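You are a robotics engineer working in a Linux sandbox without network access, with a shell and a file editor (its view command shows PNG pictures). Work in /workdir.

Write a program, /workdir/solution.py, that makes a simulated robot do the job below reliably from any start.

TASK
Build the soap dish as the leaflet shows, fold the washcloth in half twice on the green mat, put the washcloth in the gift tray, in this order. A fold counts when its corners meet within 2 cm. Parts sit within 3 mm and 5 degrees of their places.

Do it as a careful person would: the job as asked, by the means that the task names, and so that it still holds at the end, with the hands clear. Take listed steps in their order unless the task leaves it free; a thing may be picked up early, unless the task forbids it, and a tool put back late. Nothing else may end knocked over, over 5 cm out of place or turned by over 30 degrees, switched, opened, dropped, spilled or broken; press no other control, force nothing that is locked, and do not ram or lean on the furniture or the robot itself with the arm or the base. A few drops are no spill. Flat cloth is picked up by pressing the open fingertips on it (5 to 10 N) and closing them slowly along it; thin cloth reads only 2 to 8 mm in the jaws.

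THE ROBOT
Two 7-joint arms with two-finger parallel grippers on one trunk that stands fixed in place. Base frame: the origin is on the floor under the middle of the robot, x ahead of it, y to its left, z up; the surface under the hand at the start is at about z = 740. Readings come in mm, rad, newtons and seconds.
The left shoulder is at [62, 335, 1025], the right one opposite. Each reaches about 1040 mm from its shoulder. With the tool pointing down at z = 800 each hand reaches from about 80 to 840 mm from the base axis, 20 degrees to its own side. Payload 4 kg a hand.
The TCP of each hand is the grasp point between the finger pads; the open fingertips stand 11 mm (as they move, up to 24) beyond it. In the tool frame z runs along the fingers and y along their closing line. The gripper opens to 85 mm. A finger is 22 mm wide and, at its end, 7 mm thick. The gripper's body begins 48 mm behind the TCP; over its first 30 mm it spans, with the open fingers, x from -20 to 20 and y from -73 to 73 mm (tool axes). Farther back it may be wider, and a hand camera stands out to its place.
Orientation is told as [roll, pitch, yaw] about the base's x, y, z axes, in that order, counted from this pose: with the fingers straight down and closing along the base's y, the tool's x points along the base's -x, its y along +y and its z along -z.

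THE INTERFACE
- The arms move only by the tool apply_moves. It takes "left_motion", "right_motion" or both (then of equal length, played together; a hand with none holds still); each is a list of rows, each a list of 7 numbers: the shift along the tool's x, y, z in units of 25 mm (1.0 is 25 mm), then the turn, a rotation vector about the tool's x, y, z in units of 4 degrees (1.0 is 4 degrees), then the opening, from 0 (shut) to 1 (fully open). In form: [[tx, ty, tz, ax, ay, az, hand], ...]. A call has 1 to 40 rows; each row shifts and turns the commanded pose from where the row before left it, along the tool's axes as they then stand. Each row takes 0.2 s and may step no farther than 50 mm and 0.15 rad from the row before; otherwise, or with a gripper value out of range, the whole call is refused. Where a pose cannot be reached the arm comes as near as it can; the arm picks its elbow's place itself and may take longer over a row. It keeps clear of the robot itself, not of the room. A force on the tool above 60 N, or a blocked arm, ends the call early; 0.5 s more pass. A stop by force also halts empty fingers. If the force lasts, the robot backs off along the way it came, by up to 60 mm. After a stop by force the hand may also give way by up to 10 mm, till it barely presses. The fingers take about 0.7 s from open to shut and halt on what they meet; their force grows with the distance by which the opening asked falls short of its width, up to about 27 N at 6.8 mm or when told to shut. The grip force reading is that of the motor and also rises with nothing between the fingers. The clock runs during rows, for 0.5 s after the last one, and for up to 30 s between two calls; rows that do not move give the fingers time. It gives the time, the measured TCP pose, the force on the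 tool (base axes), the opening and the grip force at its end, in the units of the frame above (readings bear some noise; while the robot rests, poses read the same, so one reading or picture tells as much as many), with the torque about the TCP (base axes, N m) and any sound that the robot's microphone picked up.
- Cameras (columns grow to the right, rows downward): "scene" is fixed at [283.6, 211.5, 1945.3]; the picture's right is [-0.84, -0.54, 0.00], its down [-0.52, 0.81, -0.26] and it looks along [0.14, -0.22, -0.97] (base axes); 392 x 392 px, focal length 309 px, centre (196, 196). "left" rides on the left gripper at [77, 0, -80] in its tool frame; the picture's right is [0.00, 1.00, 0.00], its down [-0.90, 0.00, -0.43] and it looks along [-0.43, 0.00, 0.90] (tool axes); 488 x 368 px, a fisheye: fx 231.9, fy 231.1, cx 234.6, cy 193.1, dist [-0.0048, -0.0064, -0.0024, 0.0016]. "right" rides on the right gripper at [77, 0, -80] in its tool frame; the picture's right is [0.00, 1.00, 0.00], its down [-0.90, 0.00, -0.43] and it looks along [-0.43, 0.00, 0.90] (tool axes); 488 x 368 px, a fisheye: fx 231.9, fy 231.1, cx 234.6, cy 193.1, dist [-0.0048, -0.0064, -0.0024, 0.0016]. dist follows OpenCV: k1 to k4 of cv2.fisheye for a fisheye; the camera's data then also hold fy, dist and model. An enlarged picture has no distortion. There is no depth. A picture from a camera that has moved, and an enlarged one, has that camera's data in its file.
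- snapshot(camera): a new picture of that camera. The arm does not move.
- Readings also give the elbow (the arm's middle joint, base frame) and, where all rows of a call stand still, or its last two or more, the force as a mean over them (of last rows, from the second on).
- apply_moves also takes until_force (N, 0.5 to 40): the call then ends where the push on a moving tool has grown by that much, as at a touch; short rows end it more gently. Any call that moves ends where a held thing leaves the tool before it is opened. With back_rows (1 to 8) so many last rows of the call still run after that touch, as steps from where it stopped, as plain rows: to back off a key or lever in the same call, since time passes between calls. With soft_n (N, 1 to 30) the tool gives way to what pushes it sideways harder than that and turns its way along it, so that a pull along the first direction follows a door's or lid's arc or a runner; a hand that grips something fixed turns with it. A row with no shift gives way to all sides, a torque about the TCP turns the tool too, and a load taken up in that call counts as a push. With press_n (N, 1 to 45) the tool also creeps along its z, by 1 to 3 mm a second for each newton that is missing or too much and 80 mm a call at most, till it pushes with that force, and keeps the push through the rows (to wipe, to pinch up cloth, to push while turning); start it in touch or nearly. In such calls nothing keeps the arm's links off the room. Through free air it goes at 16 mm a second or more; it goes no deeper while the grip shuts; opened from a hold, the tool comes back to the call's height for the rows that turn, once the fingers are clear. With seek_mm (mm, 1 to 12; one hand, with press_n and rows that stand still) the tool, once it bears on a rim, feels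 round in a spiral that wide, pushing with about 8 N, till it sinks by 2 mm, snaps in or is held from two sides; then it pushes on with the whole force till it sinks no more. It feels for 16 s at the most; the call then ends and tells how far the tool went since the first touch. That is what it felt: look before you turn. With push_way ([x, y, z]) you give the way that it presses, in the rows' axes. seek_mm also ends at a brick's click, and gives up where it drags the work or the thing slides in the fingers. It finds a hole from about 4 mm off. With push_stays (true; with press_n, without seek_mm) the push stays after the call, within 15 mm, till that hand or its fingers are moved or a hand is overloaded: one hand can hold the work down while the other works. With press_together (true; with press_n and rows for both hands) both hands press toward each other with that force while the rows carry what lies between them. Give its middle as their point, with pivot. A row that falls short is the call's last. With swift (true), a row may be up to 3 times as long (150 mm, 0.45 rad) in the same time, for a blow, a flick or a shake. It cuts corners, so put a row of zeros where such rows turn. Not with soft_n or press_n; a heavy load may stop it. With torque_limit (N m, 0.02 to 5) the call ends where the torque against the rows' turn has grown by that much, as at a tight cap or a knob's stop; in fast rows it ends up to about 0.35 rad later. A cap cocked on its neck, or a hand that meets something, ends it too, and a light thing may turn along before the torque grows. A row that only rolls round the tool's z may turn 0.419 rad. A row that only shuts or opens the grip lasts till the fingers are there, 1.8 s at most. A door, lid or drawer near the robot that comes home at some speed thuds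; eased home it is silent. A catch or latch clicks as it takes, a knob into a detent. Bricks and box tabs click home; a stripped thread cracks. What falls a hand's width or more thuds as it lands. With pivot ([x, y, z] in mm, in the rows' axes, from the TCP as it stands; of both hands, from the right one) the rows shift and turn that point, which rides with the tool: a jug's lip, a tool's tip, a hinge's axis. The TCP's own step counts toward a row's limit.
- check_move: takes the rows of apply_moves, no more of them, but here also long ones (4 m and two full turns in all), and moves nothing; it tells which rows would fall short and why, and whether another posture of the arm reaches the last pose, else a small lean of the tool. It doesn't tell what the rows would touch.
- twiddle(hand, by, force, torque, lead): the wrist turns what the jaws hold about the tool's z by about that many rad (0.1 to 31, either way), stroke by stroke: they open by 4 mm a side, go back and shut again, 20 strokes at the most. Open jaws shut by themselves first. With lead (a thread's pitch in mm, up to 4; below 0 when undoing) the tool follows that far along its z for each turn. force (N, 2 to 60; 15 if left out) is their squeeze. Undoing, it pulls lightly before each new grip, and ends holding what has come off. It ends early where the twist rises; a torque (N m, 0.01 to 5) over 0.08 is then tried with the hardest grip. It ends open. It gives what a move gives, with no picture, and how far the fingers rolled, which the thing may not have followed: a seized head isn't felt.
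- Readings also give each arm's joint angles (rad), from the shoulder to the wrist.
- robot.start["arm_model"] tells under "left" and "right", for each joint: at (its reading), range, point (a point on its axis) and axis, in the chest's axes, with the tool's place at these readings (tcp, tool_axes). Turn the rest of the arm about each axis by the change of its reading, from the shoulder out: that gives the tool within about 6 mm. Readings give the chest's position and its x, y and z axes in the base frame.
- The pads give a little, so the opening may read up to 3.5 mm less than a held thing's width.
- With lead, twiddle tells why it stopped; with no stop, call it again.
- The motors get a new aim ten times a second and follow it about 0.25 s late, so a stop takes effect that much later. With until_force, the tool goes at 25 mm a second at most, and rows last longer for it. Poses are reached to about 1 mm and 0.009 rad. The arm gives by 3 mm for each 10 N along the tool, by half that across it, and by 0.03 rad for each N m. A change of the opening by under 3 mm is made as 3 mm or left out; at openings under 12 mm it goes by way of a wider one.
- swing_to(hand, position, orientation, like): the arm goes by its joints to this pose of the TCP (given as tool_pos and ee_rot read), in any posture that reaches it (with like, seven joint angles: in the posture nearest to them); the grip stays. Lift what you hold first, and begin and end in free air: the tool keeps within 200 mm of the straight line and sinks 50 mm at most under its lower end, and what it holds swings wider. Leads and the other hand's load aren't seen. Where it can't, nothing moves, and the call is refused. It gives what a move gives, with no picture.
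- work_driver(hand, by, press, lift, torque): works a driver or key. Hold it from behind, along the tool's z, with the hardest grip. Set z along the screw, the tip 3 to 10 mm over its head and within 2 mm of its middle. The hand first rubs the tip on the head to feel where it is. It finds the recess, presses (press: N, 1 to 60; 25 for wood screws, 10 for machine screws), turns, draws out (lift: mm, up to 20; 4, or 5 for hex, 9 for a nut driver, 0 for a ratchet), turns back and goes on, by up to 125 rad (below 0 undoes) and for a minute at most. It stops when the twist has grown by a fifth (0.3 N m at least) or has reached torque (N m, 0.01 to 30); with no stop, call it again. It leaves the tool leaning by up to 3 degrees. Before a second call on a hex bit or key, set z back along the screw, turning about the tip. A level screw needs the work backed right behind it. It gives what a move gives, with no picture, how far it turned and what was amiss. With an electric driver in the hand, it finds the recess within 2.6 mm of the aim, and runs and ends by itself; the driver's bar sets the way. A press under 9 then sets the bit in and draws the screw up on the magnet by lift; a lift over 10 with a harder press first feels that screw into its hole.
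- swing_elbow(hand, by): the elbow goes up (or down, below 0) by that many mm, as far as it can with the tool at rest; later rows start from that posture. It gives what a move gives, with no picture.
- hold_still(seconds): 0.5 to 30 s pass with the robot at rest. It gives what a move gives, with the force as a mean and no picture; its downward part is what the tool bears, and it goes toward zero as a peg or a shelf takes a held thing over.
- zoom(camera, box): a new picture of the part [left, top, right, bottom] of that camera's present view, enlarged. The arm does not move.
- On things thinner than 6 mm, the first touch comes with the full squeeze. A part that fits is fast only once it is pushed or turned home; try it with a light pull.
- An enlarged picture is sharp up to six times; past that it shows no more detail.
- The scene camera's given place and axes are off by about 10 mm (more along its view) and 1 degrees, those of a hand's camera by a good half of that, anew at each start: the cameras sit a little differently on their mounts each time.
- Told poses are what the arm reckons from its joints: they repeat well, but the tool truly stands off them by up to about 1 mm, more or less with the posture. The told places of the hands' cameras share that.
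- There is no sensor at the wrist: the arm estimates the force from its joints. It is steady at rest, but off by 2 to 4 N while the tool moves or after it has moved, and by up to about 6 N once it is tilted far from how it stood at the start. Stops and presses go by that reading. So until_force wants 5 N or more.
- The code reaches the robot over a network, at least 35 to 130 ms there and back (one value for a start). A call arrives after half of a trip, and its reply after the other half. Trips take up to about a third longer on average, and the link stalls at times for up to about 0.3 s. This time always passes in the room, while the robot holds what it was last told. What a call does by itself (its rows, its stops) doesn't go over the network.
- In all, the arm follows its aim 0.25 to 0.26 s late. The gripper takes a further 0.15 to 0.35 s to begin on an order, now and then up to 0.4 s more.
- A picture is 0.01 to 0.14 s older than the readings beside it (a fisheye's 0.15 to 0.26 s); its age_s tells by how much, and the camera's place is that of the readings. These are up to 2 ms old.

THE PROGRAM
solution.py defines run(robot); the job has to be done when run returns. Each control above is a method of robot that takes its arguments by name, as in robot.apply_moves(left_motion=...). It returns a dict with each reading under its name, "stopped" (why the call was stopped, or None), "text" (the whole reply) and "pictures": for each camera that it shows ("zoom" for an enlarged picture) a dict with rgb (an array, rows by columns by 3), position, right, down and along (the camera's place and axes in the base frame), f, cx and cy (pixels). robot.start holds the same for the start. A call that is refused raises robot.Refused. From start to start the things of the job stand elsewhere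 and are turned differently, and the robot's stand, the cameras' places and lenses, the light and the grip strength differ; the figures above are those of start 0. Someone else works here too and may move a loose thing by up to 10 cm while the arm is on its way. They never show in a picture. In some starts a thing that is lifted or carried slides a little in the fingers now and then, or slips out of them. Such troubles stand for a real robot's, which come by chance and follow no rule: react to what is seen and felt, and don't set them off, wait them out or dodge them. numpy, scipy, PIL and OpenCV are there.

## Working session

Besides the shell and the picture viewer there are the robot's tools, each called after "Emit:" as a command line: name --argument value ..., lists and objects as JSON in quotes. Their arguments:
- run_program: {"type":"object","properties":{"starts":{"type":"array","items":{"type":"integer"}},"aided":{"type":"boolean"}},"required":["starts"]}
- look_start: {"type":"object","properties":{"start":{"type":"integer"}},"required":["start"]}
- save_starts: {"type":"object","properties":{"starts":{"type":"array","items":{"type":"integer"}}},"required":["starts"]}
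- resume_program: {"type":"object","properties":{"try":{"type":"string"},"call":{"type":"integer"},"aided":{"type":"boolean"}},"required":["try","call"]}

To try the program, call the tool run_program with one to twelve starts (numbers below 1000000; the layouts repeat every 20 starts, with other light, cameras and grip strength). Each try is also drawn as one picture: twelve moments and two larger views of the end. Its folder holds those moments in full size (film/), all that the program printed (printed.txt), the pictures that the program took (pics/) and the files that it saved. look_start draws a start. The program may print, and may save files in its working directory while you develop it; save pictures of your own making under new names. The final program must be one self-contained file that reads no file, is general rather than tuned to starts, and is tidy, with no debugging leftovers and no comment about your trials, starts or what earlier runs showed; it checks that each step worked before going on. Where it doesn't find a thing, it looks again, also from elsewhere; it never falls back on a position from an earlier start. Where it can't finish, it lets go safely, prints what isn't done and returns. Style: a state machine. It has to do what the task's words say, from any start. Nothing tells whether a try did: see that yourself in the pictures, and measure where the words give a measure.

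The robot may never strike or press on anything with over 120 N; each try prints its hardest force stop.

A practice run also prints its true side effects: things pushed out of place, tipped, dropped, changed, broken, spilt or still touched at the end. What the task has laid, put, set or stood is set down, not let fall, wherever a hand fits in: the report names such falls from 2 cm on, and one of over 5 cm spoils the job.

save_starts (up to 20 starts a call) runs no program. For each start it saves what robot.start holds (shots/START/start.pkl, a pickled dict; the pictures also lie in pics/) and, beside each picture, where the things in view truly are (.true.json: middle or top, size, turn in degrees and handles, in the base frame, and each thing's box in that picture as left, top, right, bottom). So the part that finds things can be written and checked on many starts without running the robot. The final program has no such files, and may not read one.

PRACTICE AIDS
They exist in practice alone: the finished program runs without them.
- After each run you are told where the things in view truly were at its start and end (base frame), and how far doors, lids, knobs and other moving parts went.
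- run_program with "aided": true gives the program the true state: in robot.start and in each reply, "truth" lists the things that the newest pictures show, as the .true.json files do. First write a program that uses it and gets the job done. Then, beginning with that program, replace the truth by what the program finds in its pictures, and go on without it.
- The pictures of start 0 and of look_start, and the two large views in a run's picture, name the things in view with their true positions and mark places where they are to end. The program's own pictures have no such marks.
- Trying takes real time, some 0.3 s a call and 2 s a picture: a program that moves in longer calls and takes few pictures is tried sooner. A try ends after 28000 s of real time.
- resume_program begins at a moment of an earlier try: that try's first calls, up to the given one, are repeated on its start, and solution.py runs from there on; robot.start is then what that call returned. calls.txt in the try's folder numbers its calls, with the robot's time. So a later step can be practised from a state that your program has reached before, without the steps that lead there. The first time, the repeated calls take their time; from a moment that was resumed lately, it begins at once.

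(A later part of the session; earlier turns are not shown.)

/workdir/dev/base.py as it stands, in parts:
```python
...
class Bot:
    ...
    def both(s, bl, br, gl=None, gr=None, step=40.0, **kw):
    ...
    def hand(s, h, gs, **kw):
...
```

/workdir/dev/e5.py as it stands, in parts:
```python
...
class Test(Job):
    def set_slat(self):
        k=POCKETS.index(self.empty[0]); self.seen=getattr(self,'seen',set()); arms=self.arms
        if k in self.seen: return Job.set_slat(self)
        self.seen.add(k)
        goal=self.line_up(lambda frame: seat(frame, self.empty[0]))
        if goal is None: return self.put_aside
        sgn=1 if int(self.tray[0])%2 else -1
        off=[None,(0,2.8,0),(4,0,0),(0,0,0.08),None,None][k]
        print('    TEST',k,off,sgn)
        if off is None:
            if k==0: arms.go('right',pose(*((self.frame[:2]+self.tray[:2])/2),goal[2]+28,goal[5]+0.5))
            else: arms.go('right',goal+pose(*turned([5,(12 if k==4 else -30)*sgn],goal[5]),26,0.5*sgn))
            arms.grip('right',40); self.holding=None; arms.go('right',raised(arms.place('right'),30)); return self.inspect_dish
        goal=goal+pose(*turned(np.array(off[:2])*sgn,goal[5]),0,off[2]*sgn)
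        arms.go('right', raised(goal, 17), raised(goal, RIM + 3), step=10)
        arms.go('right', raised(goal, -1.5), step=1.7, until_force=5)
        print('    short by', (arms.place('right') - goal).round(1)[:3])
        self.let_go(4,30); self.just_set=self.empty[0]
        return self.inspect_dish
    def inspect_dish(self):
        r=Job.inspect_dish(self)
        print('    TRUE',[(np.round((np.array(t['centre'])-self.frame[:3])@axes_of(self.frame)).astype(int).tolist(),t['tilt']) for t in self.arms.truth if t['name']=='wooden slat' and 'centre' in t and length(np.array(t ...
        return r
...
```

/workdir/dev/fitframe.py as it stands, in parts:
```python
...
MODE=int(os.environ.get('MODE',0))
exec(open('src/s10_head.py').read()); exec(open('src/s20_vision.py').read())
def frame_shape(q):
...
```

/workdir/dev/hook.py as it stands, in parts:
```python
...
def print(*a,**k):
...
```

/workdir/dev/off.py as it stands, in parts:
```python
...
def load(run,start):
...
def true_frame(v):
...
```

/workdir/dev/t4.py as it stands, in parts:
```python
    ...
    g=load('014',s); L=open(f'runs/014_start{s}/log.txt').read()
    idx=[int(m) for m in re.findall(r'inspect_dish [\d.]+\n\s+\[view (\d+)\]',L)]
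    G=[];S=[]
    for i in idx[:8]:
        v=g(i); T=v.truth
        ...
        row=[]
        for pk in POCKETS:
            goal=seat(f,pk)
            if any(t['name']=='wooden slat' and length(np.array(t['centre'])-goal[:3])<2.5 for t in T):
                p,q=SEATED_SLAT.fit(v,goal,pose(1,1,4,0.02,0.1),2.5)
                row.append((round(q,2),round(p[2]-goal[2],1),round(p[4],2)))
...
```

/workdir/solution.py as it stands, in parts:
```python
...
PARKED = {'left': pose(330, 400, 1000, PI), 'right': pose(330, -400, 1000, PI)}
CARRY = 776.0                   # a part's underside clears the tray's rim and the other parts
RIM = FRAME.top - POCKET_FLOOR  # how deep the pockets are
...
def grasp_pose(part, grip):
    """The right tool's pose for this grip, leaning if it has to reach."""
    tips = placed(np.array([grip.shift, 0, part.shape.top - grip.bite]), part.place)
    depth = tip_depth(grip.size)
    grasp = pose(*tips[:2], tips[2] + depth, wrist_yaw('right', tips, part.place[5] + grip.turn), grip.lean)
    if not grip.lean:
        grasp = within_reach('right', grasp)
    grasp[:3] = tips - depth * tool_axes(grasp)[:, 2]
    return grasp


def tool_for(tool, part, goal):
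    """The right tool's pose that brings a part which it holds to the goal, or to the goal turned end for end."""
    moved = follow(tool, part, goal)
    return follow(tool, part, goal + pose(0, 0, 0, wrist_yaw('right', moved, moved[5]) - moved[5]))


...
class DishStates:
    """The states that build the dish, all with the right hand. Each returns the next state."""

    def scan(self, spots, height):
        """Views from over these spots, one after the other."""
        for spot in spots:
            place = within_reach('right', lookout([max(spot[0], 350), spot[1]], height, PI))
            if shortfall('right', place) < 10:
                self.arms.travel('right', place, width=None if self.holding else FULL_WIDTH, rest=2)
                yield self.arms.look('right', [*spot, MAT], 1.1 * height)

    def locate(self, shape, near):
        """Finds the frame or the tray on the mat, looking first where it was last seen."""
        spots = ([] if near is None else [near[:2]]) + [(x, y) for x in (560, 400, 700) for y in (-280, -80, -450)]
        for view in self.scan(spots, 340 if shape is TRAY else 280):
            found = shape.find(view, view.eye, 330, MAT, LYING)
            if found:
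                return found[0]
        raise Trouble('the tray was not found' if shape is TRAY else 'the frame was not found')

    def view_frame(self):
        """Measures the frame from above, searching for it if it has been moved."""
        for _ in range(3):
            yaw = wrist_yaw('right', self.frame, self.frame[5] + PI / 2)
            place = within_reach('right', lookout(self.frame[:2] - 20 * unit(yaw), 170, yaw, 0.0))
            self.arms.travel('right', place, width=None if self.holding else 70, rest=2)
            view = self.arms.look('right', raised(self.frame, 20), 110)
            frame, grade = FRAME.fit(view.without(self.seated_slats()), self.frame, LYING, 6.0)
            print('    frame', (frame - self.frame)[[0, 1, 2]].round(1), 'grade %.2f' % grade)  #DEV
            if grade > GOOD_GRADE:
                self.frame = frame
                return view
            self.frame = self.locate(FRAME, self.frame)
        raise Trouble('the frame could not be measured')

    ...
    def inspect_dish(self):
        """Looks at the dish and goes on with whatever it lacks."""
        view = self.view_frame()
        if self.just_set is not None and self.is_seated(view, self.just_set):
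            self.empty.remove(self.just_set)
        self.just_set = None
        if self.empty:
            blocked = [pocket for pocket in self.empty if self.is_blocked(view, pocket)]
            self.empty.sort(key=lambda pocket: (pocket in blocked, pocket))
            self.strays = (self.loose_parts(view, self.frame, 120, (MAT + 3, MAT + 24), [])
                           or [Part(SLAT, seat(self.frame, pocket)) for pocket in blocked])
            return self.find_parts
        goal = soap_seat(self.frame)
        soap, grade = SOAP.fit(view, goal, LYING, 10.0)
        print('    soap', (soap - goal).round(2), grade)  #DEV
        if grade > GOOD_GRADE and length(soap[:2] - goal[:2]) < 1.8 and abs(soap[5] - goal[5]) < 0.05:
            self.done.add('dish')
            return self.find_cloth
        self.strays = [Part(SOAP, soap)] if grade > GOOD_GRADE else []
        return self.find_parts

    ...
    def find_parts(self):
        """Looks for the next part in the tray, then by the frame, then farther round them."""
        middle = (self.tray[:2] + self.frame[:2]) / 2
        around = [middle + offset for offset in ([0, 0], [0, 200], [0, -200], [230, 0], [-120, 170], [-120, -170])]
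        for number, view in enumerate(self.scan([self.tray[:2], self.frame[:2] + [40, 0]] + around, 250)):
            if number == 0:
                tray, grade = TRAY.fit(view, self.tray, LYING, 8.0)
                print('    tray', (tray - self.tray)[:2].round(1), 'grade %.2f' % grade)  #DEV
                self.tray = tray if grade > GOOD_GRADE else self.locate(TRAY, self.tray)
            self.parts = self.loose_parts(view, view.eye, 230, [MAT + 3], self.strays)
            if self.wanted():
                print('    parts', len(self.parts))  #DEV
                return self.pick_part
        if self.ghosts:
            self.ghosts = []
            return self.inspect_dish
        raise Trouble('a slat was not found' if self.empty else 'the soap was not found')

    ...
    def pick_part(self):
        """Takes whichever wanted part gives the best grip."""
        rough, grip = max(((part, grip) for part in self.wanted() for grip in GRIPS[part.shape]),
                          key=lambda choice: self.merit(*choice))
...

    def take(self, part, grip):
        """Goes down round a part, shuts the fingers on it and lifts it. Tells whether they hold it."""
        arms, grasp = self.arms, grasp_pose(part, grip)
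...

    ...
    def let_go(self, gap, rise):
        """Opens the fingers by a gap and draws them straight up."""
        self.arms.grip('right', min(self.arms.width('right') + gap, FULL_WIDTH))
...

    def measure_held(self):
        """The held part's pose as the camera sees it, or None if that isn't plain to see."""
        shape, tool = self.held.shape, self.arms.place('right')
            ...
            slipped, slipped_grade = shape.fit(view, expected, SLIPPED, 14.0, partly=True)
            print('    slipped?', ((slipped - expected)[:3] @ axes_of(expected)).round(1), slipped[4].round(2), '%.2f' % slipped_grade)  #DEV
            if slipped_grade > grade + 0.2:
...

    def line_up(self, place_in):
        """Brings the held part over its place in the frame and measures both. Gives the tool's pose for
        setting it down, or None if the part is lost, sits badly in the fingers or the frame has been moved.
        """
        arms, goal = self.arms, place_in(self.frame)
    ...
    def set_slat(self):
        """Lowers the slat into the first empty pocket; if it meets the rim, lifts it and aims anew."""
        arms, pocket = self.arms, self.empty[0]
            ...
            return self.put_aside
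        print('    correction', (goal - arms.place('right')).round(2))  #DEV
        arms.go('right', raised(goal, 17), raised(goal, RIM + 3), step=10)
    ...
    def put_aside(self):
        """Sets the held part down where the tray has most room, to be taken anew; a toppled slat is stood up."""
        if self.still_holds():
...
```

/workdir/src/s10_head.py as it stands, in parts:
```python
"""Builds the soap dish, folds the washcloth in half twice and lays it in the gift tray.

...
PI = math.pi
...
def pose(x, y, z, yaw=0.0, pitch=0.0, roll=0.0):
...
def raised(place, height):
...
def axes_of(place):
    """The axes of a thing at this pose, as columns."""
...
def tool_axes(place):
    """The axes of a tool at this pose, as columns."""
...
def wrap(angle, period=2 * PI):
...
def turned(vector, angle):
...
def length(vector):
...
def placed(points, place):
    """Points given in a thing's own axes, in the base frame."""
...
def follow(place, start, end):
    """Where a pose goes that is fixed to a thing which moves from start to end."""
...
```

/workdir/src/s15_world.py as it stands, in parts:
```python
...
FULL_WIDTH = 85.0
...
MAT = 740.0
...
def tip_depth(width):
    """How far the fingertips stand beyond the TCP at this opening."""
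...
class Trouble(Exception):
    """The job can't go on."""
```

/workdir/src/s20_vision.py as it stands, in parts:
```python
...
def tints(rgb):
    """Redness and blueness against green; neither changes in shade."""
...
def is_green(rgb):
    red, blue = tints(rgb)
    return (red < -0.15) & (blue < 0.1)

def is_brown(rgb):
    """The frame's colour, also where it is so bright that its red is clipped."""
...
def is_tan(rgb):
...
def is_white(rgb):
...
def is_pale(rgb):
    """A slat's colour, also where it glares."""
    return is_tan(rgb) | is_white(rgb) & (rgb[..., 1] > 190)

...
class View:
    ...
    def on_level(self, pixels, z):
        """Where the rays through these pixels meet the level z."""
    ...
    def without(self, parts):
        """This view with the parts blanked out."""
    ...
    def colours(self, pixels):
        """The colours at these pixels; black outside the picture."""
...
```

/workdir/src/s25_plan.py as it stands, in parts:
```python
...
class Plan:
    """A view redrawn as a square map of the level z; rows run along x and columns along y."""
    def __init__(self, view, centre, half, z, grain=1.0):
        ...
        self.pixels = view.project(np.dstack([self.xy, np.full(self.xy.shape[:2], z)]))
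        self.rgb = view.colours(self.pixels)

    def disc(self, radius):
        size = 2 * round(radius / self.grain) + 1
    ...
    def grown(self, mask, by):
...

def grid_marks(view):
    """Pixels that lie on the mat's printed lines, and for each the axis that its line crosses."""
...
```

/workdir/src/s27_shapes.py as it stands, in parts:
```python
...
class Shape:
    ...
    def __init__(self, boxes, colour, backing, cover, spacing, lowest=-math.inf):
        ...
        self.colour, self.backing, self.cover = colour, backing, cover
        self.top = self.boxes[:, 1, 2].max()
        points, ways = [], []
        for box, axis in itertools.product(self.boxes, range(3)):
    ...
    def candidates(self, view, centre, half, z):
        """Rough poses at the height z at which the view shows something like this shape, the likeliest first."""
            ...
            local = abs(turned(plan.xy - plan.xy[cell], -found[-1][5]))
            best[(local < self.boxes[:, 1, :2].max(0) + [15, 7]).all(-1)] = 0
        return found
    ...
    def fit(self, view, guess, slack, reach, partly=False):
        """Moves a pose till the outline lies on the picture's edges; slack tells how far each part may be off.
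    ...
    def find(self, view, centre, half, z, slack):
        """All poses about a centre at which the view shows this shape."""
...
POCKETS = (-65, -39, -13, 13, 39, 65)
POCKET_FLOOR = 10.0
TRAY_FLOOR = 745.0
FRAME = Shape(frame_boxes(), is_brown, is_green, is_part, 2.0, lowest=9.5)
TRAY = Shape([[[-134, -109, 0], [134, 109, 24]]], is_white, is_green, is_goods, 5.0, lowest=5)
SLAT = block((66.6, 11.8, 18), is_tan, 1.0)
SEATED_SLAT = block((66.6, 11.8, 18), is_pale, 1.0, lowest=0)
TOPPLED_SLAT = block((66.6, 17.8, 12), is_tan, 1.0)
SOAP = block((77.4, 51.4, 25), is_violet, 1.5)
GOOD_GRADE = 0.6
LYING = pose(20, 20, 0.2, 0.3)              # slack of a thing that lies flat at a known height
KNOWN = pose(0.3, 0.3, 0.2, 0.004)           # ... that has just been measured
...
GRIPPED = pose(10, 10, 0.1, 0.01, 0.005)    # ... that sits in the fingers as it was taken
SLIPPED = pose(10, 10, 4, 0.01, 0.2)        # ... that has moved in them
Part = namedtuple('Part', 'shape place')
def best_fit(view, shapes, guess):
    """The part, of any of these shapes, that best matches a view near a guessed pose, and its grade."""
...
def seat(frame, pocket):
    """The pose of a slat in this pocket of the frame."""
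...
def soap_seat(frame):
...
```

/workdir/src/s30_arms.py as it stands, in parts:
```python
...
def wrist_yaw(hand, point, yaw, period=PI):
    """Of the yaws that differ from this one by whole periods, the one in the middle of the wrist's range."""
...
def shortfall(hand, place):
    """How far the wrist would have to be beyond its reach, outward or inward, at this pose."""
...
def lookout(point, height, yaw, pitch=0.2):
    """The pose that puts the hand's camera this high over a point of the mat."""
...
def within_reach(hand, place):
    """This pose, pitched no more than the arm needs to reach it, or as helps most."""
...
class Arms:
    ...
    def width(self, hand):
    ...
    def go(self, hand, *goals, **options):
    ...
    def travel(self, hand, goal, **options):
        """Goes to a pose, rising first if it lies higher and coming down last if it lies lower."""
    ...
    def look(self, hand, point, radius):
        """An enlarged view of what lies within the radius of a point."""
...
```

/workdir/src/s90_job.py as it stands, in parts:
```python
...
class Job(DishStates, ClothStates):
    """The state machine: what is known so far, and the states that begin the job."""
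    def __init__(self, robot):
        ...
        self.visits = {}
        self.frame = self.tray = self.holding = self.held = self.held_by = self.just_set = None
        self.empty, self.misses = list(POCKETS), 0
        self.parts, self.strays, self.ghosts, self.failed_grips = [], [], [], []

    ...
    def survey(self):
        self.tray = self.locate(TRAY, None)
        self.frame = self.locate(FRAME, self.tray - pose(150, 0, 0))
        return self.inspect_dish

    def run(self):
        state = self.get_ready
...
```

```bash
cd /workdir; grep -c "left the tool" runs/01[3-6]*/log.txt | grep -v ':0'; python3 - <<'E'
p='src/s20_vision.py'; s=open(p).read()
s=s.replace('''    return is_tan(rgb) | is_white(rgb) & (rgb[..., 1] > 190)''','''    return is_tan(rgb) & ~is_brown(rgb) | is_white(rgb) & (rgb[..., 1] > 190)''')
open(p,'w').write(s)
p='src/s25_plan.py'; s=open(p).read()
s=s.replace('''def grid_marks(''','''    def patches(self, mask):
        """The places in each connected patch of a mask, the largest patch first."""
        labels, count = ndimage.label(mask)
        return sorted((self.xy[labels == label + 1] for label in range(count)), key=len, reverse=True)


def tight_box(points):
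    """The middle, the direction of the long sides, the length and the width of the least box round points."""
    middle, size, degrees = cv2.minAreaRect(points.astype(np.float32))
    return np.array(middle), math.radians(degrees) + PI / 2 * (size[0] < size[1]), max(size), min(size)


def grid_marks(''').replace(")) > 0\n\n\n    def patches",")) > 0\n\n    def patches")
open(p,'w').write(s)
E
cat > src/s40_dish.py <<'E'

# ---------------------------------------------------------------- the soap dish

READY = {'left': pose(430, 230, 1000, PI), 'right': pose(430, -330, 1000, PI)}
PARKED = {'left': pose(330, 400, 1000, PI), 'right': pose(330, -400, 1000, PI)}
CARRY = 776.0                   # a part's underside clears the tray's rim and the other parts
RIM = FRAME.top - POCKET_FLOOR  # how deep the pockets are
HOVER = 38.0                    # how far over a grasp the hand stops to look

# A grip turns the hand by turn against the part, shuts from opening to size and reaches bite below the
# part's top; along and across set it off from the part's middle. Each list has its best grip first.
Grip = namedtuple('Grip', 'turn size opening bite along across lean', defaults=(0, 0, 0))
GRIPS = {
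    SLAT: [Grip(0, 12, 22, 7), Grip(0, 12, 17, 7), Grip(0, 12, 17, 7, 14), Grip(0, 12, 17, 7, -14),
           Grip(PI / 2, 67, 75, 7)],
    TOPPLED_SLAT: [Grip(PI / 2, 67, 77, 6, lean=-0.5), Grip(PI / 2, 67, 77, 3, lean=0.8)],
    SOAP: [Grip(0, 52, 66, 16), Grip(0, 52, 59, 12), Grip(PI / 2, 78, 85, 14)],
}
ASKEW_GRIPS = [Grip(0, 14, 30, 7), Grip(PI / 2, 67, 85, 7), Grip(0, 14, 30, 7, 16), Grip(0, 14, 30, 7, -16)]
PAIR_GRIPS = [Grip(PI / 2, 67, 85, 7, across=side * 10) for side in (1, -1)]

# A lump is what shows of a slat that lies askew, or of two that touch.
Lump = namedtuple('Lump', 'place width')


def grip_spot(place, grip, height=0.0):
    return placed(np.array([grip.along, grip.across, height]), place)


def grasp_pose(part, grip):
    """The right tool's pose for this grip, leaning if it has to reach."""
    tips = grip_spot(part.place, grip, part.shape.top - grip.bite)
    depth = tip_depth(grip.size)
    grasp = pose(*tips[:2], tips[2] + depth, wrist_yaw('right', tips, part.place[5] + grip.turn), grip.lean)
    if not grip.lean:
        grasp = within_reach('right', grasp)
    grasp[:3] = tips - depth * tool_axes(grasp)[:, 2]
    return grasp


def tool_for(tool, part, goal):
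    """The right tool's pose that brings a part which it holds to the goal, or to the goal turned end for end."""
    moved = follow(tool, part, goal)
    return follow(tool, part, goal + pose(0, 0, 0, wrist_yaw('right', moved, moved[5]) - moved[5]))


def outside(points, centre, yaw, half):
    """How far points lie outside an upright box of these half sizes; below zero if they are within it."""
    return (abs(turned(points[..., :2] - centre[:2], -yaw)) - half).max(-1)


def outside_fingers(points, place, grip):
    return outside(points, grip_spot(place, grip), place[5] + grip.turn, [11, grip.opening / 2 + 12])


class DishStates:
    """The states that build the dish, all with the right hand. Each returns the next state."""

    def scan(self, spots, height):
        """Views from over these spots, one after the other."""
        for spot in spots:
            place = within_reach('right', lookout([max(spot[0], 350), spot[1]], height, PI))
            if shortfall('right', place) < 10:
                self.arms.travel('right', place, width=FULL_WIDTH, rest=2)
                yield self.arms.look('right', [*spot, MAT], 1.1 * height)

    def look_down(self, thing, yaw):
        """A close view from over a thing, with the seated slats blanked out of it."""
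        yaw = wrist_yaw('right', thing, yaw)
        self.arms.travel('right', within_reach('right', lookout(thing, 170, yaw, 0.0)), width=FULL_WIDTH, rest=2)
        return self.arms.look('right', [*thing[:2], MAT + 20], 115).without(self.seated_slats())

    def locate(self, shape, near):
        """Finds the frame or the tray on the mat, looking first where it was last seen."""
        spots = ([] if near is None else [near[:2]]) + [(x, y) for x in (560, 400, 700) for y in (-280, -80, -450)]
        for view in self.scan(spots, 340 if shape is TRAY else 280):
            found = shape.find(view, view.eye, 330, MAT, LYING)
            if found:
                place = found[0]
                if near is not None:
                    place[5] = near[5] + wrap(place[5] - near[5], PI)
                return place
        raise Trouble('the tray was not found' if shape is TRAY else 'the frame was not found')

    def view_frame(self):
        """Measures the frame from above, searching for it if it has been moved."""
        for _ in range(3):
            view = self.look_down(self.frame, self.frame[5] + PI / 2)
            frame, grade = FRAME.fit(view, self.frame, LYING, 6.0)
            print('    frame', (frame - self.frame)[[0, 1, 2]].round(1), 'grade %.2f' % grade)  #DEV
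            if grade > GOOD_GRADE:
                self.frame = frame
                return view
            self.frame = self.locate(FRAME, self.frame)
        raise Trouble('the frame could not be measured')

    def seated_slats(self):
        return [Part(SLAT, seat(self.frame, pocket)) for pocket in POCKETS if pocket not in self.empty]

    def is_seated(self, view, pocket):
        goal = seat(self.frame, pocket)
        slat, grade = SEATED_SLAT.fit(view, goal, LYING, 2.5, partly=True)
        print('    seated?', pocket, ((slat - goal)[:3] @ axes_of(goal)).round(1), (slat - goal)[5].round(3), '%.2f' % grade)  #DEV
        return grade > 0.4 and length(slat[:2] - goal[:2]) < 2.2 and abs(slat[5] - goal[5]) < 0.05

    def inspect_dish(self):
        """Looks at the dish and goes on with whatever it lacks."""
        view = self.view_frame()
        if self.just_set and self.is_seated(view, self.empty[0]):
            self.empty.pop(0)
        self.just_set = False
        if self.empty:
            self.lump = self.nearest_lump(view.without(self.seated_slats()), self.frame, 125)
            return self.grab_lump if self.lump else self.find_parts
        return self.inspect_soap

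    def inspect_soap(self):
        view, goal = self.arms.look('right', raised(self.frame, 40), 100), soap_seat(self.frame)
        soap, grade = SOAP.fit(view, goal, LYING, 10.0)
        print('    soap', (soap - goal).round(2), grade)  #DEV
        if grade < GOOD_GRADE:
            return self.find_parts
        if length(soap[:2] - goal[:2]) < 1.8 and abs(soap[5] - goal[5]) < 0.05:
            self.done.add('dish')
            return self.find_cloth
        self.parts = [Part(SOAP, soap)]
        return self.pick_part

    def over_tray(self, points, margin=0.0):
        return outside(points, self.tray, self.tray[5], TRAY.boxes[0, 1, :2]) < margin

    def nearest_lump(self, view, centre, half):
        """The slat-sized patch of wood that lies nearest a centre, or None."""
        plan = Plan(view, centre, half, MAT + 20)
        wood = is_pale(plan.rgb) & (is_tan(plan.rgb) | ~self.over_tray(plan.xy, 25))
        wood = plan.grown(plan.grown(wood, -3), 3)
        joined = wood | plan.grown(wood, 12) & np.isnan(plan.rgb[..., 0])
        joined = wood | plan.grown(plan.grown(joined, -5), 5)
        lumps = []
        for patch in plan.patches(joined):
            middle, yaw, long, wide = tight_box(patch)
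            print('    patch', middle.round(), round(yaw, 2), round(long), round(wide)) if long > 20 else 0  #DEV
            if 40 < long < 100 and 8 < wide < 60 and all(length(middle - ghost) > 15 for ghost in self.ghosts):
                lumps.append(Lump(pose(*middle, MAT + 20, yaw), wide))
        return min(lumps, key=lambda lump: length(lump.place[:2] - centre[:2]), default=None)

    def loose_parts(self, view):
        """The soap and the slats that a view shows to lie free."""
        view, parts = view.without(self.seated_slats() if self.empty else []), []
        for shapes in ([SOAP], [SLAT, TOPPLED_SLAT]):
            for guess in shapes[0].candidates(view, view.eye, 230, MAT + 3 + shapes[0].top):
                part, grade = best_fit(view, shapes, guess)
                taken = [other.place[:2] for other in parts] + self.ghosts
                if grade > GOOD_GRADE and all(length(part.place[:2] - other) > 10 for other in taken):
                    parts.append(part)
        return parts

    def wanted(self):
        return [part for part in self.parts if (part.shape is SOAP) != bool(self.empty)]

    def find_parts(self):
        """Looks for the next part in the tray, then by the frame, then farther round them."""
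        middle = (self.tray[:2] + self.frame[:2]) / 2
        around = [middle + offset for offset in ([0, 0], [0, 200], [0, -200], [230, 0], [-120, 170], [-120, -170])]
        for number, view in enumerate(self.scan([self.tray[:2], self.frame[:2] + [40, 0]] + around, 250)):
            self.parts = self.loose_parts(view)
            if number == 0:
                tray, grade = TRAY.fit(view, self.tray, LYING, 8.0)
                print('    tray', (tray - self.tray)[:2].round(1), 'grade %.2f' % grade, len(self.parts))  #DEV
                self.tray = tray if grade > GOOD_GRADE else self.locate(TRAY, self.tray)
                self.stock = self.parts
            if self.wanted():
                return self.pick_part
            self.lump = self.empty and self.nearest_lump(view.without(self.seated_slats()), view.eye, 170)
            if self.lump:
                return self.grab_lump
        if self.ghosts:
            self.ghosts = []
            return self.inspect_dish
        raise Trouble('a slat was not found' if self.empty else 'the soap was not found')

    def obstacles(self, but):
        """Points on the edges of the tray, the dish and the loose parts, but for a part at one place."""
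        loose = [part for part in self.stock + self.parts if length(part.place[:2] - but[:2]) > 10]
        things = [Part(TRAY, self.tray), Part(FRAME, self.frame)] + self.seated_slats() + loose
        return np.concatenate([placed(shape.points, place) for shape, place in things])

    def failures(self, place, grip):
        return sum(grip == old and length(place[:2] - spot[:2]) < 15 for spot, old in self.failed_grips)

    def merit(self, part, grip):
        """Rates a grip by the room for its fingers, the arm's reach, its rank and how often it has failed."""
        grasp, points = grasp_pose(part, grip), self.obstacles(part.place)
        points = points[points[:, 2] > min(part.place[2] + part.shape.top - grip.bite - 3, MAT + 20)]
        room = outside_fingers(points, part.place, grip).min()
        reach = max(shortfall('right', raised(grasp, height)) for height in (0, HOVER))
        rank = GRIPS[part.shape].index(grip)
        return min(room, 2) - reach - 3 * abs(grasp[4] - grip.lean) - 0.7 * rank - 8 * self.failures(part.place, grip)

    def close_look(self, rough, grip):
        """Hovers over a part and gives it as it truly lies; None for a part that is gone or a slat that lies askew."""
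        self.arms.travel('right', raised(grasp_pose(rough, grip), HOVER), width=max(grip.opening, 30), rest=2)
        view = self.arms.look('right', rough.place, 65)
        (shape, place), grade = best_fit(view, [SOAP] if rough.shape is SOAP else [SLAT, TOPPLED_SLAT], rough.place)
        print('    close', '%.2f' % grade, place.round(2), shape.top, tuple(np.round(grip, 1).tolist()))  #DEV
        floor = TRAY_FLOOR if self.over_tray(place) else MAT
        if grade > 0.7 and abs(place[2] - shape.top - floor) < 5 and abs(place[4]) < 0.08:
            return Part(shape, shape.fit(view, pose(*place[:2], floor + shape.top, place[5]), LYING, 3.0)[0])
        return Part(shape, place) if shape is SOAP and grade > GOOD_GRADE else None

    def pick_part(self):
        """Takes whichever wanted part gives the best grip."""
        rough, grip = max(((part, grip) for part in self.wanted() for grip in GRIPS[part.shape]),
                          key=lambda choice: self.merit(*choice))
        part = self.close_look(rough, grip)
        if part and part.shape is not rough.shape and not self.failures(part.place, grip):
            self.failed_grips.append((part.place, grip))
            self.parts = [part]
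            return self.pick_part
        if part and part.shape is rough.shape and self.take(part, grip):
            if part.shape is TOPPLED_SLAT or abs(self.holding - grip.size) > 2.5:
                return self.put_aside
            return self.set_soap if part.shape is SOAP else self.set_slat
        self.failed_grips.append((rough.place, grip))
        if rough.shape is not SOAP and (part is None or len(self.failed_grips) > 2):
            self.lump = Lump(rough.place, 0)
            return self.grab_lump
        return self.inspect_dish

    def grab_lump(self):
        """Takes a slat that lies askew or against another, reaching as low as what lies round it allows."""
        rough = self.lump.place
        lump = self.nearest_lump(self.look_down(rough, rough[5]), rough, 75)
        if lump is None or length(lump.place[:2] - rough[:2]) > 25:
            self.ghosts.append(rough[:2])
            return self.find_parts
        points, floor = self.obstacles(lump.place), TRAY_FLOOR if self.over_tray(lump.place) else MAT
        levels = {grip: points[outside_fingers(points, lump.place, grip) < -2, 2].max(initial=floor + 2) + 1.5
                  for grip in (PAIR_GRIPS if lump.width > 25 else []) + ASKEW_GRIPS}
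        grip = min(levels, key=lambda grip: levels[grip] + 30 * self.failures(lump.place, grip) + list(levels).index(grip))
        print('    lump', lump.place.round(2), round(lump.width), tuple(np.round(grip, 1).tolist()), levels[grip].round())  #DEV
        part = Part(SLAT, pose(*lump.place[:2], levels[grip] + grip.bite - SLAT.top, lump.place[5]))
        self.arms.travel('right', raised(grasp_pose(part, grip), HOVER), width=grip.opening)
        if self.take(part, grip):
            return self.put_aside
        self.failed_grips.append((lump.place, grip))
        return self.inspect_dish

    def take(self, part, grip):
        """Goes down round a part, shuts the fingers on it and lifts it. Tells whether they hold it."""
        arms, grasp, shut = self.arms, grasp_pose(part, grip), max(grip.size - 14, 0)
        arms.go('right', raised(grasp, 24), width=grip.opening, rest=1)
        arms.go('right', grasp, step=3, until_force=7)
        landed = arms.place('right')[2] > grasp[2] + 0.6 * grip.bite
        if not landed:
            arms.grip('right', shut)
        print('    take', (arms.place('right')[2] - grasp[2]).round(1), arms.width('right'))  #DEV
        if landed or arms.width('right') < shut + 7:
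            arms.grip('right', grip.opening)
            arms.go('right', raised(grasp, HOVER))
            return False
        self.held, self.held_by, self.holding, self.misses = part, arms.place('right'), arms.width('right'), 0
        arms.go('right', raised(self.held_by, max(CARRY + part.shape.top - part.place[2], 15)), step=15, rest=2)
        if self.still_holds():
            self.failed_grips = []
        return self.still_holds()

    def still_holds(self):
        if self.holding and self.arms.width('right') < self.arms.asked['right'] + 6:
            print('    LOST', self.arms.width('right'))  #DEV
            self.holding = None
        return self.holding is not None

    def let_go(self, gap, rise):
        """Opens the fingers by a gap and draws them straight up."""
        self.arms.grip('right', min(self.arms.width('right') + gap, FULL_WIDTH))
        self.holding = None
        self.arms.go('right', raised(self.arms.place('right'), rise), step=15)

    def measure_held(self):
        """The held part's pose as the camera sees it, or None if that isn't plain to see."""
        shape, tool = self.held.shape, self.arms.place('right')
        expected = follow(self.held.place, self.held_by, tool)
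        view = self.arms.look('right', expected, shape.boxes.max() + 18)
        place, grade = shape.fit(view, expected, GRIPPED, 4.0, partly=True)
        print('    held', ((place - expected)[:3] @ axes_of(expected)).round(1), '%.2f' % grade)  #DEV
        if grade < 0.75:
            slipped, slipped_grade = shape.fit(view, expected, SLIPPED, 14.0, partly=True)
            print('    slipped?', ((slipped - expected)[:3] @ axes_of(expected)).round(1), slipped[4].round(2), '%.2f' % slipped_grade)  #DEV
            if slipped_grade > grade + 0.2:
                place, grade = slipped, slipped_grade
        return place if grade > GOOD_GRADE else None

    def line_up(self, place_in):
        """Brings the held part over its place in the frame and measures both. Gives the tool's pose for
        setting it down, or None if the part is lost, sits badly in the fingers or the frame has been moved.
        """
        arms, goal = self.arms, place_in(self.frame)
        over = raised(tool_for(self.held_by, self.held.place, goal), max(CARRY + self.held.shape.top - goal[2], 12))
        if shortfall('right', over) > 15:
            return None
        arms.travel('right', over, step=30, rest=2)
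        held = self.measure_held() if self.still_holds() else None
        if held is None:
            return None
        view = arms.look('right', (2 * goal + self.frame) / 3, 95).without(self.seated_slats() + [(self.held.shape, held)])
        frame, grade = FRAME.fit(view, self.frame, KNOWN, 2.0, partly=True)
        print('    frame', (frame - self.frame)[[0, 1, 2]].round(1), 'grade %.2f' % grade)  #DEV
        return tool_for(arms.place('right'), held, place_in(frame)) if grade > 0.5 else None

    def set_slat(self):
        """Lowers the slat into the first empty pocket; if it meets the rim, lifts it and aims anew."""
        arms, pocket = self.arms, self.empty[0]
        goal = self.line_up(lambda frame: seat(frame, pocket))
        if goal is None:
            return self.put_aside
        print('    correction', (goal - arms.place('right')).round(2))  #DEV
        arms.go('right', raised(goal, 17), raised(goal, RIM + 3), step=10)
        arms.go('right', raised(goal, -1.5), step=1.7, until_force=5)
        print('    short by', (arms.place('right') - goal).round(1)[:3])  #DEV
        if arms.place('right')[2] - goal[2] > 2.5:
            self.misses += 1
            arms.go('right', raised(goal, 20), step=10)
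            return self.set_slat if self.misses < 3 else self.put_aside
        self.let_go(4, 30)
        self.just_set = True
        return self.inspect_dish

    def set_soap(self):
        goal = self.line_up(soap_seat)
        if goal is None:
            return self.put_aside
        self.arms.go('right', raised(goal, 6), step=10)
        self.arms.go('right', raised(goal, -4), step=1.7, until_force=5)
        print('    short by', (self.arms.place('right') - goal).round(1)[:3])  #DEV
        self.let_go(12, 40)
        return self.inspect_dish

    def put_aside(self):
        """Sets the held part down where the tray has most room, to be taken anew; a toppled slat is stood up."""
        if self.still_holds():
            shape, place = self.held
            roll, height = 0.0, shape.top
            if shape is TOPPLED_SLAT:
                roll, height = math.copysign(1.35, self.held_by[4] * math.sin(self.held_by[5] - place[5])), 10.5
            spots = [pose(*placed(np.array([x, y, TRAY_FLOOR - MAT + height]), self.tray), self.tray[5] + turn, 0, roll)
                     for x in range(-90, 91, 10) for y in range(-70, 71, 10) for turn in (0, PI / 2)]
            tools, points = [tool_for(self.held_by, place, spot) for spot in spots], self.obstacles(place)
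            goal = tools[np.argmax([outside(points, spot, spot[5], shape.boxes[0, 1, :2] + 18).min()
                                    - shortfall('right', raised(tool, HOVER)) for spot, tool in zip(spots, tools)])]
            print('    aside', goal.round(2))  #DEV
            self.arms.travel('right', raised(goal, CARRY + 10 - TRAY_FLOOR), step=30)
            self.arms.go('right', raised(goal, -10), step=3, until_force=6)
            self.let_go(12, HOVER)
            self.stock = self.stock + [Part(shape, follow(place, self.held_by, goal))]
        return self.inspect_dish
E
python3 - <<'E'
p='/workdir/src/s90_job.py'; s=open(p).read()
s=s.replace("self.held_by = self.just_set = None","self.held_by = self.lump = None")
s=s.replace("self.empty, self.misses = list(POCKETS), 0","self.empty, self.just_set, self.misses = list(POCKETS), False, 0")
s=s.replace("self.parts, self.strays,","self.parts, self.stock,")
s=s.replace("> 30:","> 40:")
open(p,'w').write(s)
p='/workdir/dev/e5.py'; s=open(p).read()
s=s.replace("self.just_set=self.empty[0]","self.just_set=True")
s=s.replace("off=[None,(0,2.8,0),(4,0,0),(0,0,0.08),None,None][k]","off=[None,None,(0,0,0),(0,2.8,0),None,None][k]")
s=s.replace("(12 if k==4 else -30)","(12 if k!=5 else -30)")
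open(p,'w').write(s)
E
cat > /tmp/a.py <<'E'
import sys; sys.path.insert(0,'dev')
from off import *
import re,time,io,contextlib
ims=[]
for s in (2,5,7,8,9):
    g=load('016',s); L=open(f'runs/016_start{s}/log.txt').read()
    idx=[int(m) for m in re.findall(r'inspect_dish [\d.]+\n(?:.*!!.*\n)*\s+\[view (\d+)\]',L)]
    last=None
    for i in idx:
        v=g(i); f=true_frame(v); j=Job.__new__(Job); j.frame=f; j.ghosts=[]
        tr=[t for t in g(6).truth if t['name']=='gift tray'][0]; j.tray=pose(*tr['centre'][:2],MAT,math.radians(tr['yaw']))
        S=[t for t in v.truth if t['name']=='wooden slat' and length(np.array(t['centre'][:2])-f[:2])<115]
        ok=lambda t,pk: length(np.array(t['centre'])-seat(f,pk)[:3])<2.5 and t['tilt']%180==0
        seated=[pk for pk in POCKETS if any(ok(t,pk) for t in S)]
        j.empty=[p for p in POCKETS if p not in seated]
        j.frame,q=FRAME.fit(v.without(j.seated_slats()),f,LYING,6.0)
        stray=[(t['centre'],round(math.radians(t['yaw'])%PI,2),t['tilt']) for t in S if not any(ok(t,pk) for pk in POCKETS)]
        with contextlib.redirect_stdout(io.StringIO()) as o: l=j.nearest_lump(v.without(j.seated_slats()),f,125)
        key=(len(seated),str([np.round(np.array(x[0])/8) for x in stray]))
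        if key!=last and (l or stray): print(s,i,len(seated),stray,'->',l and (l.place[[0,1,5]],round(l.width)), '' if l else o.getvalue().replace('\n',';')); 
        last=key
E
python3 /tmp/a.py
```

```text
runs/014_start7/log.txt:1
runs/015_start9/log.txt:1
runs/016_start5/log.txt:2
2 18 1 [] -> (array([ 520.5 , -360.5 ,    1.57]), 13) 
2 37 1 [([415.0, -358.0, 760.0], 0.07, 42)] -> (array([ 519.5 , -358.  ,    1.57]), 15) 
2 40 0 [([416.0, -357.0, 760.0], 0.09, 42)] -> (array([ 411.62, -358.31,    0.09]), 22) 
2 43 0 [] -> (array([ 521.5 , -358.5 ,    1.57]), 17) 
2 48 1 [] -> (array([ 517.91, -360.43,    1.68]), 14) 
2 56 1 [([417.0, -329.0, 763.0], 0.1, 174)] -> (array([ 416.19, -330.5 ,    0.09]), 15) 
2 59 1 [] -> (array([ 521.  , -359.  ,    1.57]), 16) 
2 64 2 [] -> (array([ 518.44, -358.91,    1.67]), 16) 
2 69 3 [] -> (array([ 518.87, -358.99,    1.68]), 17) 
2 79 3 [([404.0, -263.0, 762.0], 2.72, 52)] -> (array([ 521.  , -358.5 ,    1.57]), 16) 
5 8 0 [] -> (array([370.81, -50.96,   1.55]), 17) 
5 18 1 [([529.0, -202.0, 763.0], 2.65, 27)] -> (array([369.77, -51.58,   1.47]), 21) 
5 23 2 [([528.0, -198.0, 762.0], 2.72, 26)] -> (array([371.  , -52.  ,   1.57]), 16) 
5 28 2 [([528.0, -198.0, 762.0], 2.72, 26), ([430.0, -152.0, 763.0], 0.07, 6)] -> (array([ 411.5 , -156.  ,    3.14]), 22) 
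5 34 3 [([528.0, -198.0, 762.0], 2.72, 26)] -> (array([370.78, -49.95,   1.55]), 17) 
5 37 2 [([528.0, -198.0, 762.0], 2.72, 26)] -> (array([370.5 , -54.  ,   1.57]), 17) 
5 44 3 [([528.0, -198.0, 762.0], 2.72, 26)] -> (array([370.81, -51.46,   1.55]), 17) 
5 49 4 [([510.0, -191.0, 749.0], 2.78, 0)] -> (array([ 503.77, -186.79,    2.78]), 13) 
5 54 4 [([510.0, -191.0, 749.0], 2.78, 0), ([419.0, -104.0, 759.0], 0.38, 100)] -> (array([ 503.55, -186.62,    2.76]), 13) 
5 67 4 [([516.0, -191.0, 749.0], 2.74, 0), ([433.0, -96.0, 758.0], 0.42, 107)] -> (array([ 507.36, -186.12,    2.75]), 13) 
5 92 4 [([517.0, -190.0, 749.0], 2.74, 0), ([433.0, -96.0, 758.0], 0.42, 107)] -> (array([ 507.66, -183.89,    2.75]), 13) 
7 8 0 [] -> (array([ 320.5 , -300.  ,    1.57]), 17) 
7 13 0 [([483.0, -208.0, 765.0], 0.09, 32)] -> (array([ 320.5 , -301.  ,    1.57]), 17) 
7 18 1 [([482.0, -208.0, 765.0], 0.09, 32)] -> None     patch [ 322. -220.] 1.61 227 29;    patch [ 485. -205.] 3.14 40 16;
7 23 1 [([359.0, -249.0, 760.0], 2.6, 48), ([463.0, -218.0, 749.0], 3.02, 0)] -> (array([ 462.22, -218.52,    3.03]), 14) 
7 42 1 [([369.0, -223.0, 763.0], 2.6, 7), ([358.0, -249.0, 760.0], 2.6, 48), ([464.0, -217.0, 750.0], 3.04, 45)] -> (array([ 366.79, -222.86,    2.61]), 16) 
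7 45 1 [([358.0, -249.0, 760.0], 2.6, 48), ([464.0, -216.0, 750.0], 3.04, 46)] -> (array([ 354.79, -253.68,    2.6 ]), 36) 
7 55 2 [([358.0, -249.0, 760.0], 2.6, 48), ([464.0, -216.0, 750.0], 3.04, 46)] -> (array([ 462.02, -216.78,    3.03]), 20) 
7 58 2 [([464.0, -217.0, 750.0], 3.04, 46)] -> (array([ 461., -219.,    0.]), 20) 
7 63 3 [([464.0, -217.0, 750.0], 3.04, 47)] -> (array([ 461.5 , -217.  ,    3.04]), 20) 
7 68 4 [([464.0, -217.0, 750.0], 3.04, 47)] -> (array([ 461.94, -217.86,    3.08]), 20) 
7 79 4 [([401.0, -164.0, 759.0], 1.85, 128), ([464.0, -217.0, 750.0], 3.04, 47)] -> (array([ 400.24, -161.94,    1.82]), 23) 
8 23 1 [([336.0, -330.0, 760.0], 0.1, 39)] -> (array([ 335.07, -330.16,    0.11]), 20) 
8 28 2 [([331.0, -333.0, 760.0], 0.1, 42)] -> (array([ 330.35, -334.46,    0.14]), 18) 
8 33 3 [([331.0, -333.0, 760.0], 0.1, 42)] -> (array([ 330.86, -333.71,    0.16]), 20) 
8 38 3 [([319.0, -242.0, 762.0], 2.72, 50), ([331.0, -333.0, 760.0], 0.1, 42)] -> (array([ 330.91, -333.28,    0.15]), 20) 
8 64 3 [([317.0, -243.0, 760.0], 2.51, 80), ([332.0, -332.0, 760.0], 0.1, 42)] -> (array([ 330.93, -333.51,    0.14]), 20) 
8 71 3 [([318.0, -258.0, 766.0], 2.91, 62), ([316.0, -244.0, 760.0], 2.53, 64), ([332.0, -332.0, 760.0], 0.1, 42)] -> (array([ 330.37, -333.45,    0.15]), 20) 
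9 22 1 [] -> (array([ 321.5 , -351.5 ,    1.57]), 25) 
9 27 1 [([352.0, -298.0, 760.0], 2.84, 52)] -> (array([ 351.76, -297.04,    2.84]), 22) 
9 34 1 [([352.0, -298.0, 760.0], 2.84, 52), ([356.0, -273.0, 762.0], 2.83, 6)] -> (array([ 351.6 , -299.89,    2.86]), 17) 
9 41 2 [([352.0, -298.0, 760.0], 2.84, 51), ([356.0, -274.0, 762.0], 2.83, 6)] -> (array([ 351.19, -301.05,    2.88]), 15) 
9 51 2 [([352.0, -298.0, 760.0], 2.84, 51), ([357.0, -220.0, 759.0], 0.0, 108), ([356.0, -274.0, 762.0], 2.83, 6)] -> (array([ 351.26, -300.94,    2.9 ]), 15) 
9 58 2 [([352.0, -298.0, 760.0], 2.84, 51), ([357.0, -220.0, 759.0], 0.0, 108), ([385.0, -159.0, 746.0], 0.14, 90), ([356.0, -274.0, 762.0], 2.83, 6)] -> (array([ 351.25, -300.96,    2.89]), 16) 
9 61 2 [([352.0, -298.0, 760.0], 2.84, 51), ([357.0, -220.0, 759.0], 0.0, 108), ([356.0, -274.0, 762.0], 2.83, 6)] -> (array([ 351.14, -299.25,    2.86]), 18) 
9 79 3 [([352.0, -298.0, 760.0], 2.84, 51), ([358.0, -220.0, 759.0], 0.0, 108), ([356.0, -273.0, 762.0], 2.84, 6)] -> (array([ 352.11, -298.1 ,    2.86]), 19) 
```

```bash
cd /workdir; python3 - <<'E'
p='src/s20_vision.py'; s=open(p).read()
s=s.replace('''    return is_tan(rgb) & ~is_brown(rgb) | is_white(rgb) & (rgb[..., 1] > 190)''','''    red, blue = tints(rgb)
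    return is_tan(rgb) & ~is_brown(rgb) | (rgb[..., 1] > 190) & (red > -0.12) & (red < 0.2) & (blue < 0.1)''')
open(p,'w').write(s)
p='src/s25_plan.py'; s=open(p).read()
s=s.replace('''        self.rgb = view.colours(self.pixels)
''','''        self.rgb = view.colours(self.pixels)
        self.seen = np.pad(self.rgb[1:-1, 1:-1].any(2), 1)
''')
s=s.replace('''        """The places in each connected patch of a mask, the largest patch first."""
        labels, count = ndimage.label(mask)
        return sorted((self.xy[labels == label + 1] for label in range(count)), key=len, reverse=True)
''','''        """The connected patches of a mask, the largest first."""
        labels, count = ndimage.label(mask)
        return sorted((labels == label + 1 for label in range(count)), key=np.sum, reverse=True)
''')
s=s.replace('''def grid_marks(''','''def near_edge(view):
    """Where the mat begins along x."""
    plan = Plan(view, view.eye, 320, MAT, 2.0)
    return plan.xy[plan.grown(is_green(plan.rgb), -4).sum(1) > 20, 0, 0].min() - 4


def grid_marks(''')
open(p,'w').write(s)
p='src/s40_dish.py'; s=open(p).read()
s=s.replace('''        wood = is_pale(plan.rgb) & (is_tan(plan.rgb) | ~self.over_tray(plan.xy, 25))
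''','''        wood = is_pale(plan.rgb) & (is_tan(plan.rgb) | ~self.over_tray(plan.xy, 25))
        wood &= plan.pixels[..., 0] * 0 + view.on_level(plan.pixels.reshape(-1, 2), MAT)[:, 0].reshape(wood.shape) > self.edge + 2
'''.replace("plan.pixels[..., 0] * 0 + ",""))
s=s.replace('''            middle, yaw, long, wide = tight_box(patch)
''','''            middle, yaw, long, wide = tight_box(plan.xy[patch])
            whole = plan.seen[plan.grown(patch, 2)].all()
''')
s=s.replace("if 40 < long < 100 and 8 < wide < 60 and all","if whole and 35 < long < 100 and 8 < wide < 60 and all")
s=s.replace('''            self.lump = self.nearest_lump(view.without(self.seated_slats()), self.frame, 125)
            return self.grab_lump if self.lump else self.find_parts
''','''            self.lump = self.nearest_lump(view.without(self.seated_slats()), self.frame, 150)
            in_way = self.lump and outside(self.lump.place, self.frame, self.frame[5], FRAME.half) < 28
            return self.grab_lump if in_way else self.find_parts
''')
s=s.replace("TRAY.boxes[0, 1, :2]","TRAY.half").replace("shape.boxes[0, 1, :2]","shape.half")
s=s.replace("lump = self.nearest_lump(self.look_down(rough, rough[5]), rough, 75)","lump = self.nearest_lump(self.look_down(rough, rough[5]), rough, 90)")
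s=s.replace('''        if arms.place('right')[2] - goal[2] > 2.5:
''','''        if not self.still_holds():
            return self.put_aside
        if arms.place('right')[2] - goal[2] > 2.5:
''')
s=s.replace('''            self.stock = self.stock + [Part(shape, follow(place, self.held_by, goal))]
''','''            self.stock = self.stock + [Part(shape, follow(place, self.held_by, goal))]
        elif self.arms.place('right')[2] < CARRY + 30:
            self.arms.go('right', raised(self.arms.place('right'), 30))
''')
open(p,'w').write(s)
p='src/s27_shapes.py'; s=open(p).read()
s=s.replace("        self.top = self.boxes[:, 1, 2].max()\n","        self.half, self.top = self.boxes[:, 1, :2].max(0), self.boxes[:, 1, 2].max()\n")
s=s.replace("local < self.boxes[:, 1, :2].max(0) + [15, 7]","local < self.half + [15, 7]")
open(p,'w').write(s)
p='src/s90_job.py'; s=open(p).read()
s=s.replace('''        self.frame = self.locate(FRAME, self.tray - pose(150, 0, 0))
''','''        self.frame = self.locate(FRAME, self.tray - pose(150, 0, 0))
        self.edge = near_edge(self.arms.look('right', self.frame, 250))
        print('    edge', self.edge)  #DEV
''').replace("self.frame = self.tray = self.holding","self.frame = self.tray = self.edge = self.holding")
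open(p,'w').write(s)
s=open('/tmp/a.py').read()
s=s.replace("    last=None\n","    last=None; edge=near_edge(g(7)); print('edge',edge)\n").replace("j.ghosts=[]","j.ghosts=[]; j.edge=edge").replace("f,125)","f,150)\n        if l and outside(l.place,f,f[5],FRAME.half)>28: l=None")
s=s.replace("        key=(","""        for pk in POCKETS:
            t=[t for t in S if length(np.array(t['centre'][:2])-seat(f,pk)[:2])<5]
            if t: p,q=SEATED_SLAT.fit(v,seat(j.frame,pk),LYING,2.5,True); Q.setdefault((s,pk in seated),set()).add((pk,round(float(q),1),round(float(length(p[:2]-seat(j.frame,pk)[:2])))))
        key=(""").replace("ims=[]","Q={}").replace("if key!=last and (l or stray)","if key!=last and s in (5,) and (l or stray) or (l and not stray)")
s+="for k in sorted(Q): print(k,sorted(Q[k]))\n"
open('/tmp/a.py','w').write(s)
E
python3 /tmp/a.py | cut -c1-260
```

```text
edge 371.71577119000176
edge 371.79379085421044
5 18 1 [([529.0, -202.0, 763.0], 2.65, 27)] -> None     patch [ 513. -193.] 2.6 36 16;
5 23 2 [([528.0, -198.0, 762.0], 2.72, 26)] -> None     patch [ 511. -191.] 2.68 37 14;
5 28 2 [([528.0, -198.0, 762.0], 2.72, 26), ([430.0, -152.0, 763.0], 0.07, 6)] -> (array([ 427.63, -155.82,    0.04]), 22) 
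5 34 3 [([528.0, -198.0, 762.0], 2.72, 26)] -> None     patch [ 512. -191.] 2.64 36 14;
5 37 2 [([528.0, -198.0, 762.0], 2.72, 26)] -> None     patch [ 512. -190.] 2.65 37 14;
5 44 3 [([528.0, -198.0, 762.0], 2.72, 26)] -> None     patch [ 511. -191.] 2.68 37 14;
5 49 4 [([510.0, -191.0, 749.0], 2.78, 0)] -> None     patch [ 503. -187.] 2.77 54 14;
5 54 4 [([510.0, -191.0, 749.0], 2.78, 0), ([419.0, -104.0, 759.0], 0.38, 100)] -> (array([ 419.34, -106.36,    0.38]), 34) 
5 67 4 [([516.0, -191.0, 749.0], 2.74, 0), ([433.0, -96.0, 758.0], 0.42, 107)] -> (array([ 434.49, -102.28,    0.31]), 35) 
5 92 4 [([517.0, -190.0, 749.0], 2.74, 0), ([433.0, -96.0, 758.0], 0.42, 107)] -> (array([ 433.19, -101.37,    0.33]), 35) 
edge 322.2703866977925
edge 272.8864481707394
edge 321.6399509075735
(2, False) [(13, 0.9, 3), (39, 0.4, 1), (39, 0.8, 5)]
(2, True) [(-13, 0.9, 0), (-13, 1.0, 0), (13, 0.9, 0), (13, 0.9, 1), (39, 0.8, 1), (39, 0.9, 1), (65, 0.8, 1), (65, 0.9, 1)]
(5, False) [(13, 0.6, 4), (13, 0.7, 4)]
(5, True) [(-13, 0.7, 1), (-13, 0.8, 0), (-13, 0.8, 1), (-13, 0.9, 1), (13, 0.9, 0), (13, 0.9, 1), (13, 1.0, 1), (39, 0.8, 0), (39, 0.8, 1), (39, 0.9, 1), (65, 0.7, 0), (65, 0.7, 1), (65, 0.8, 0)]
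(7, False) [(-39, 0.9, 4), (-13, 0.9, 4)]
(7, True) [(-65, 0.8, 0), (-65, 0.8, 1), (-39, 0.9, 1), (-39, 1.0, 1), (-13, 0.9, 0), (-13, 1.0, 0), (13, 0.9, 1)]
(8, False) [(39, 0.8, 2), (39, 0.9, 2)]
(8, True) [(-13, 0.9, 1), (-13, 1.0, 1), (13, 0.9, 0), (13, 0.9, 1), (13, 1.0, 0), (13, 1.0, 1), (65, 0.7, 0), (65, 0.8, 0), (65, 0.8, 1), (65, 0.9, 0), (65, 0.9, 1)]
(9, False) [(13, 0.8, 2), (13, 0.8, 3), (39, 0.9, 1)]
(9, True) [(-65, 0.8, 0), (-13, 0.9, 1), (-13, 1.0, 1), (65, 0.7, 1), (65, 0.8, 1)]
```

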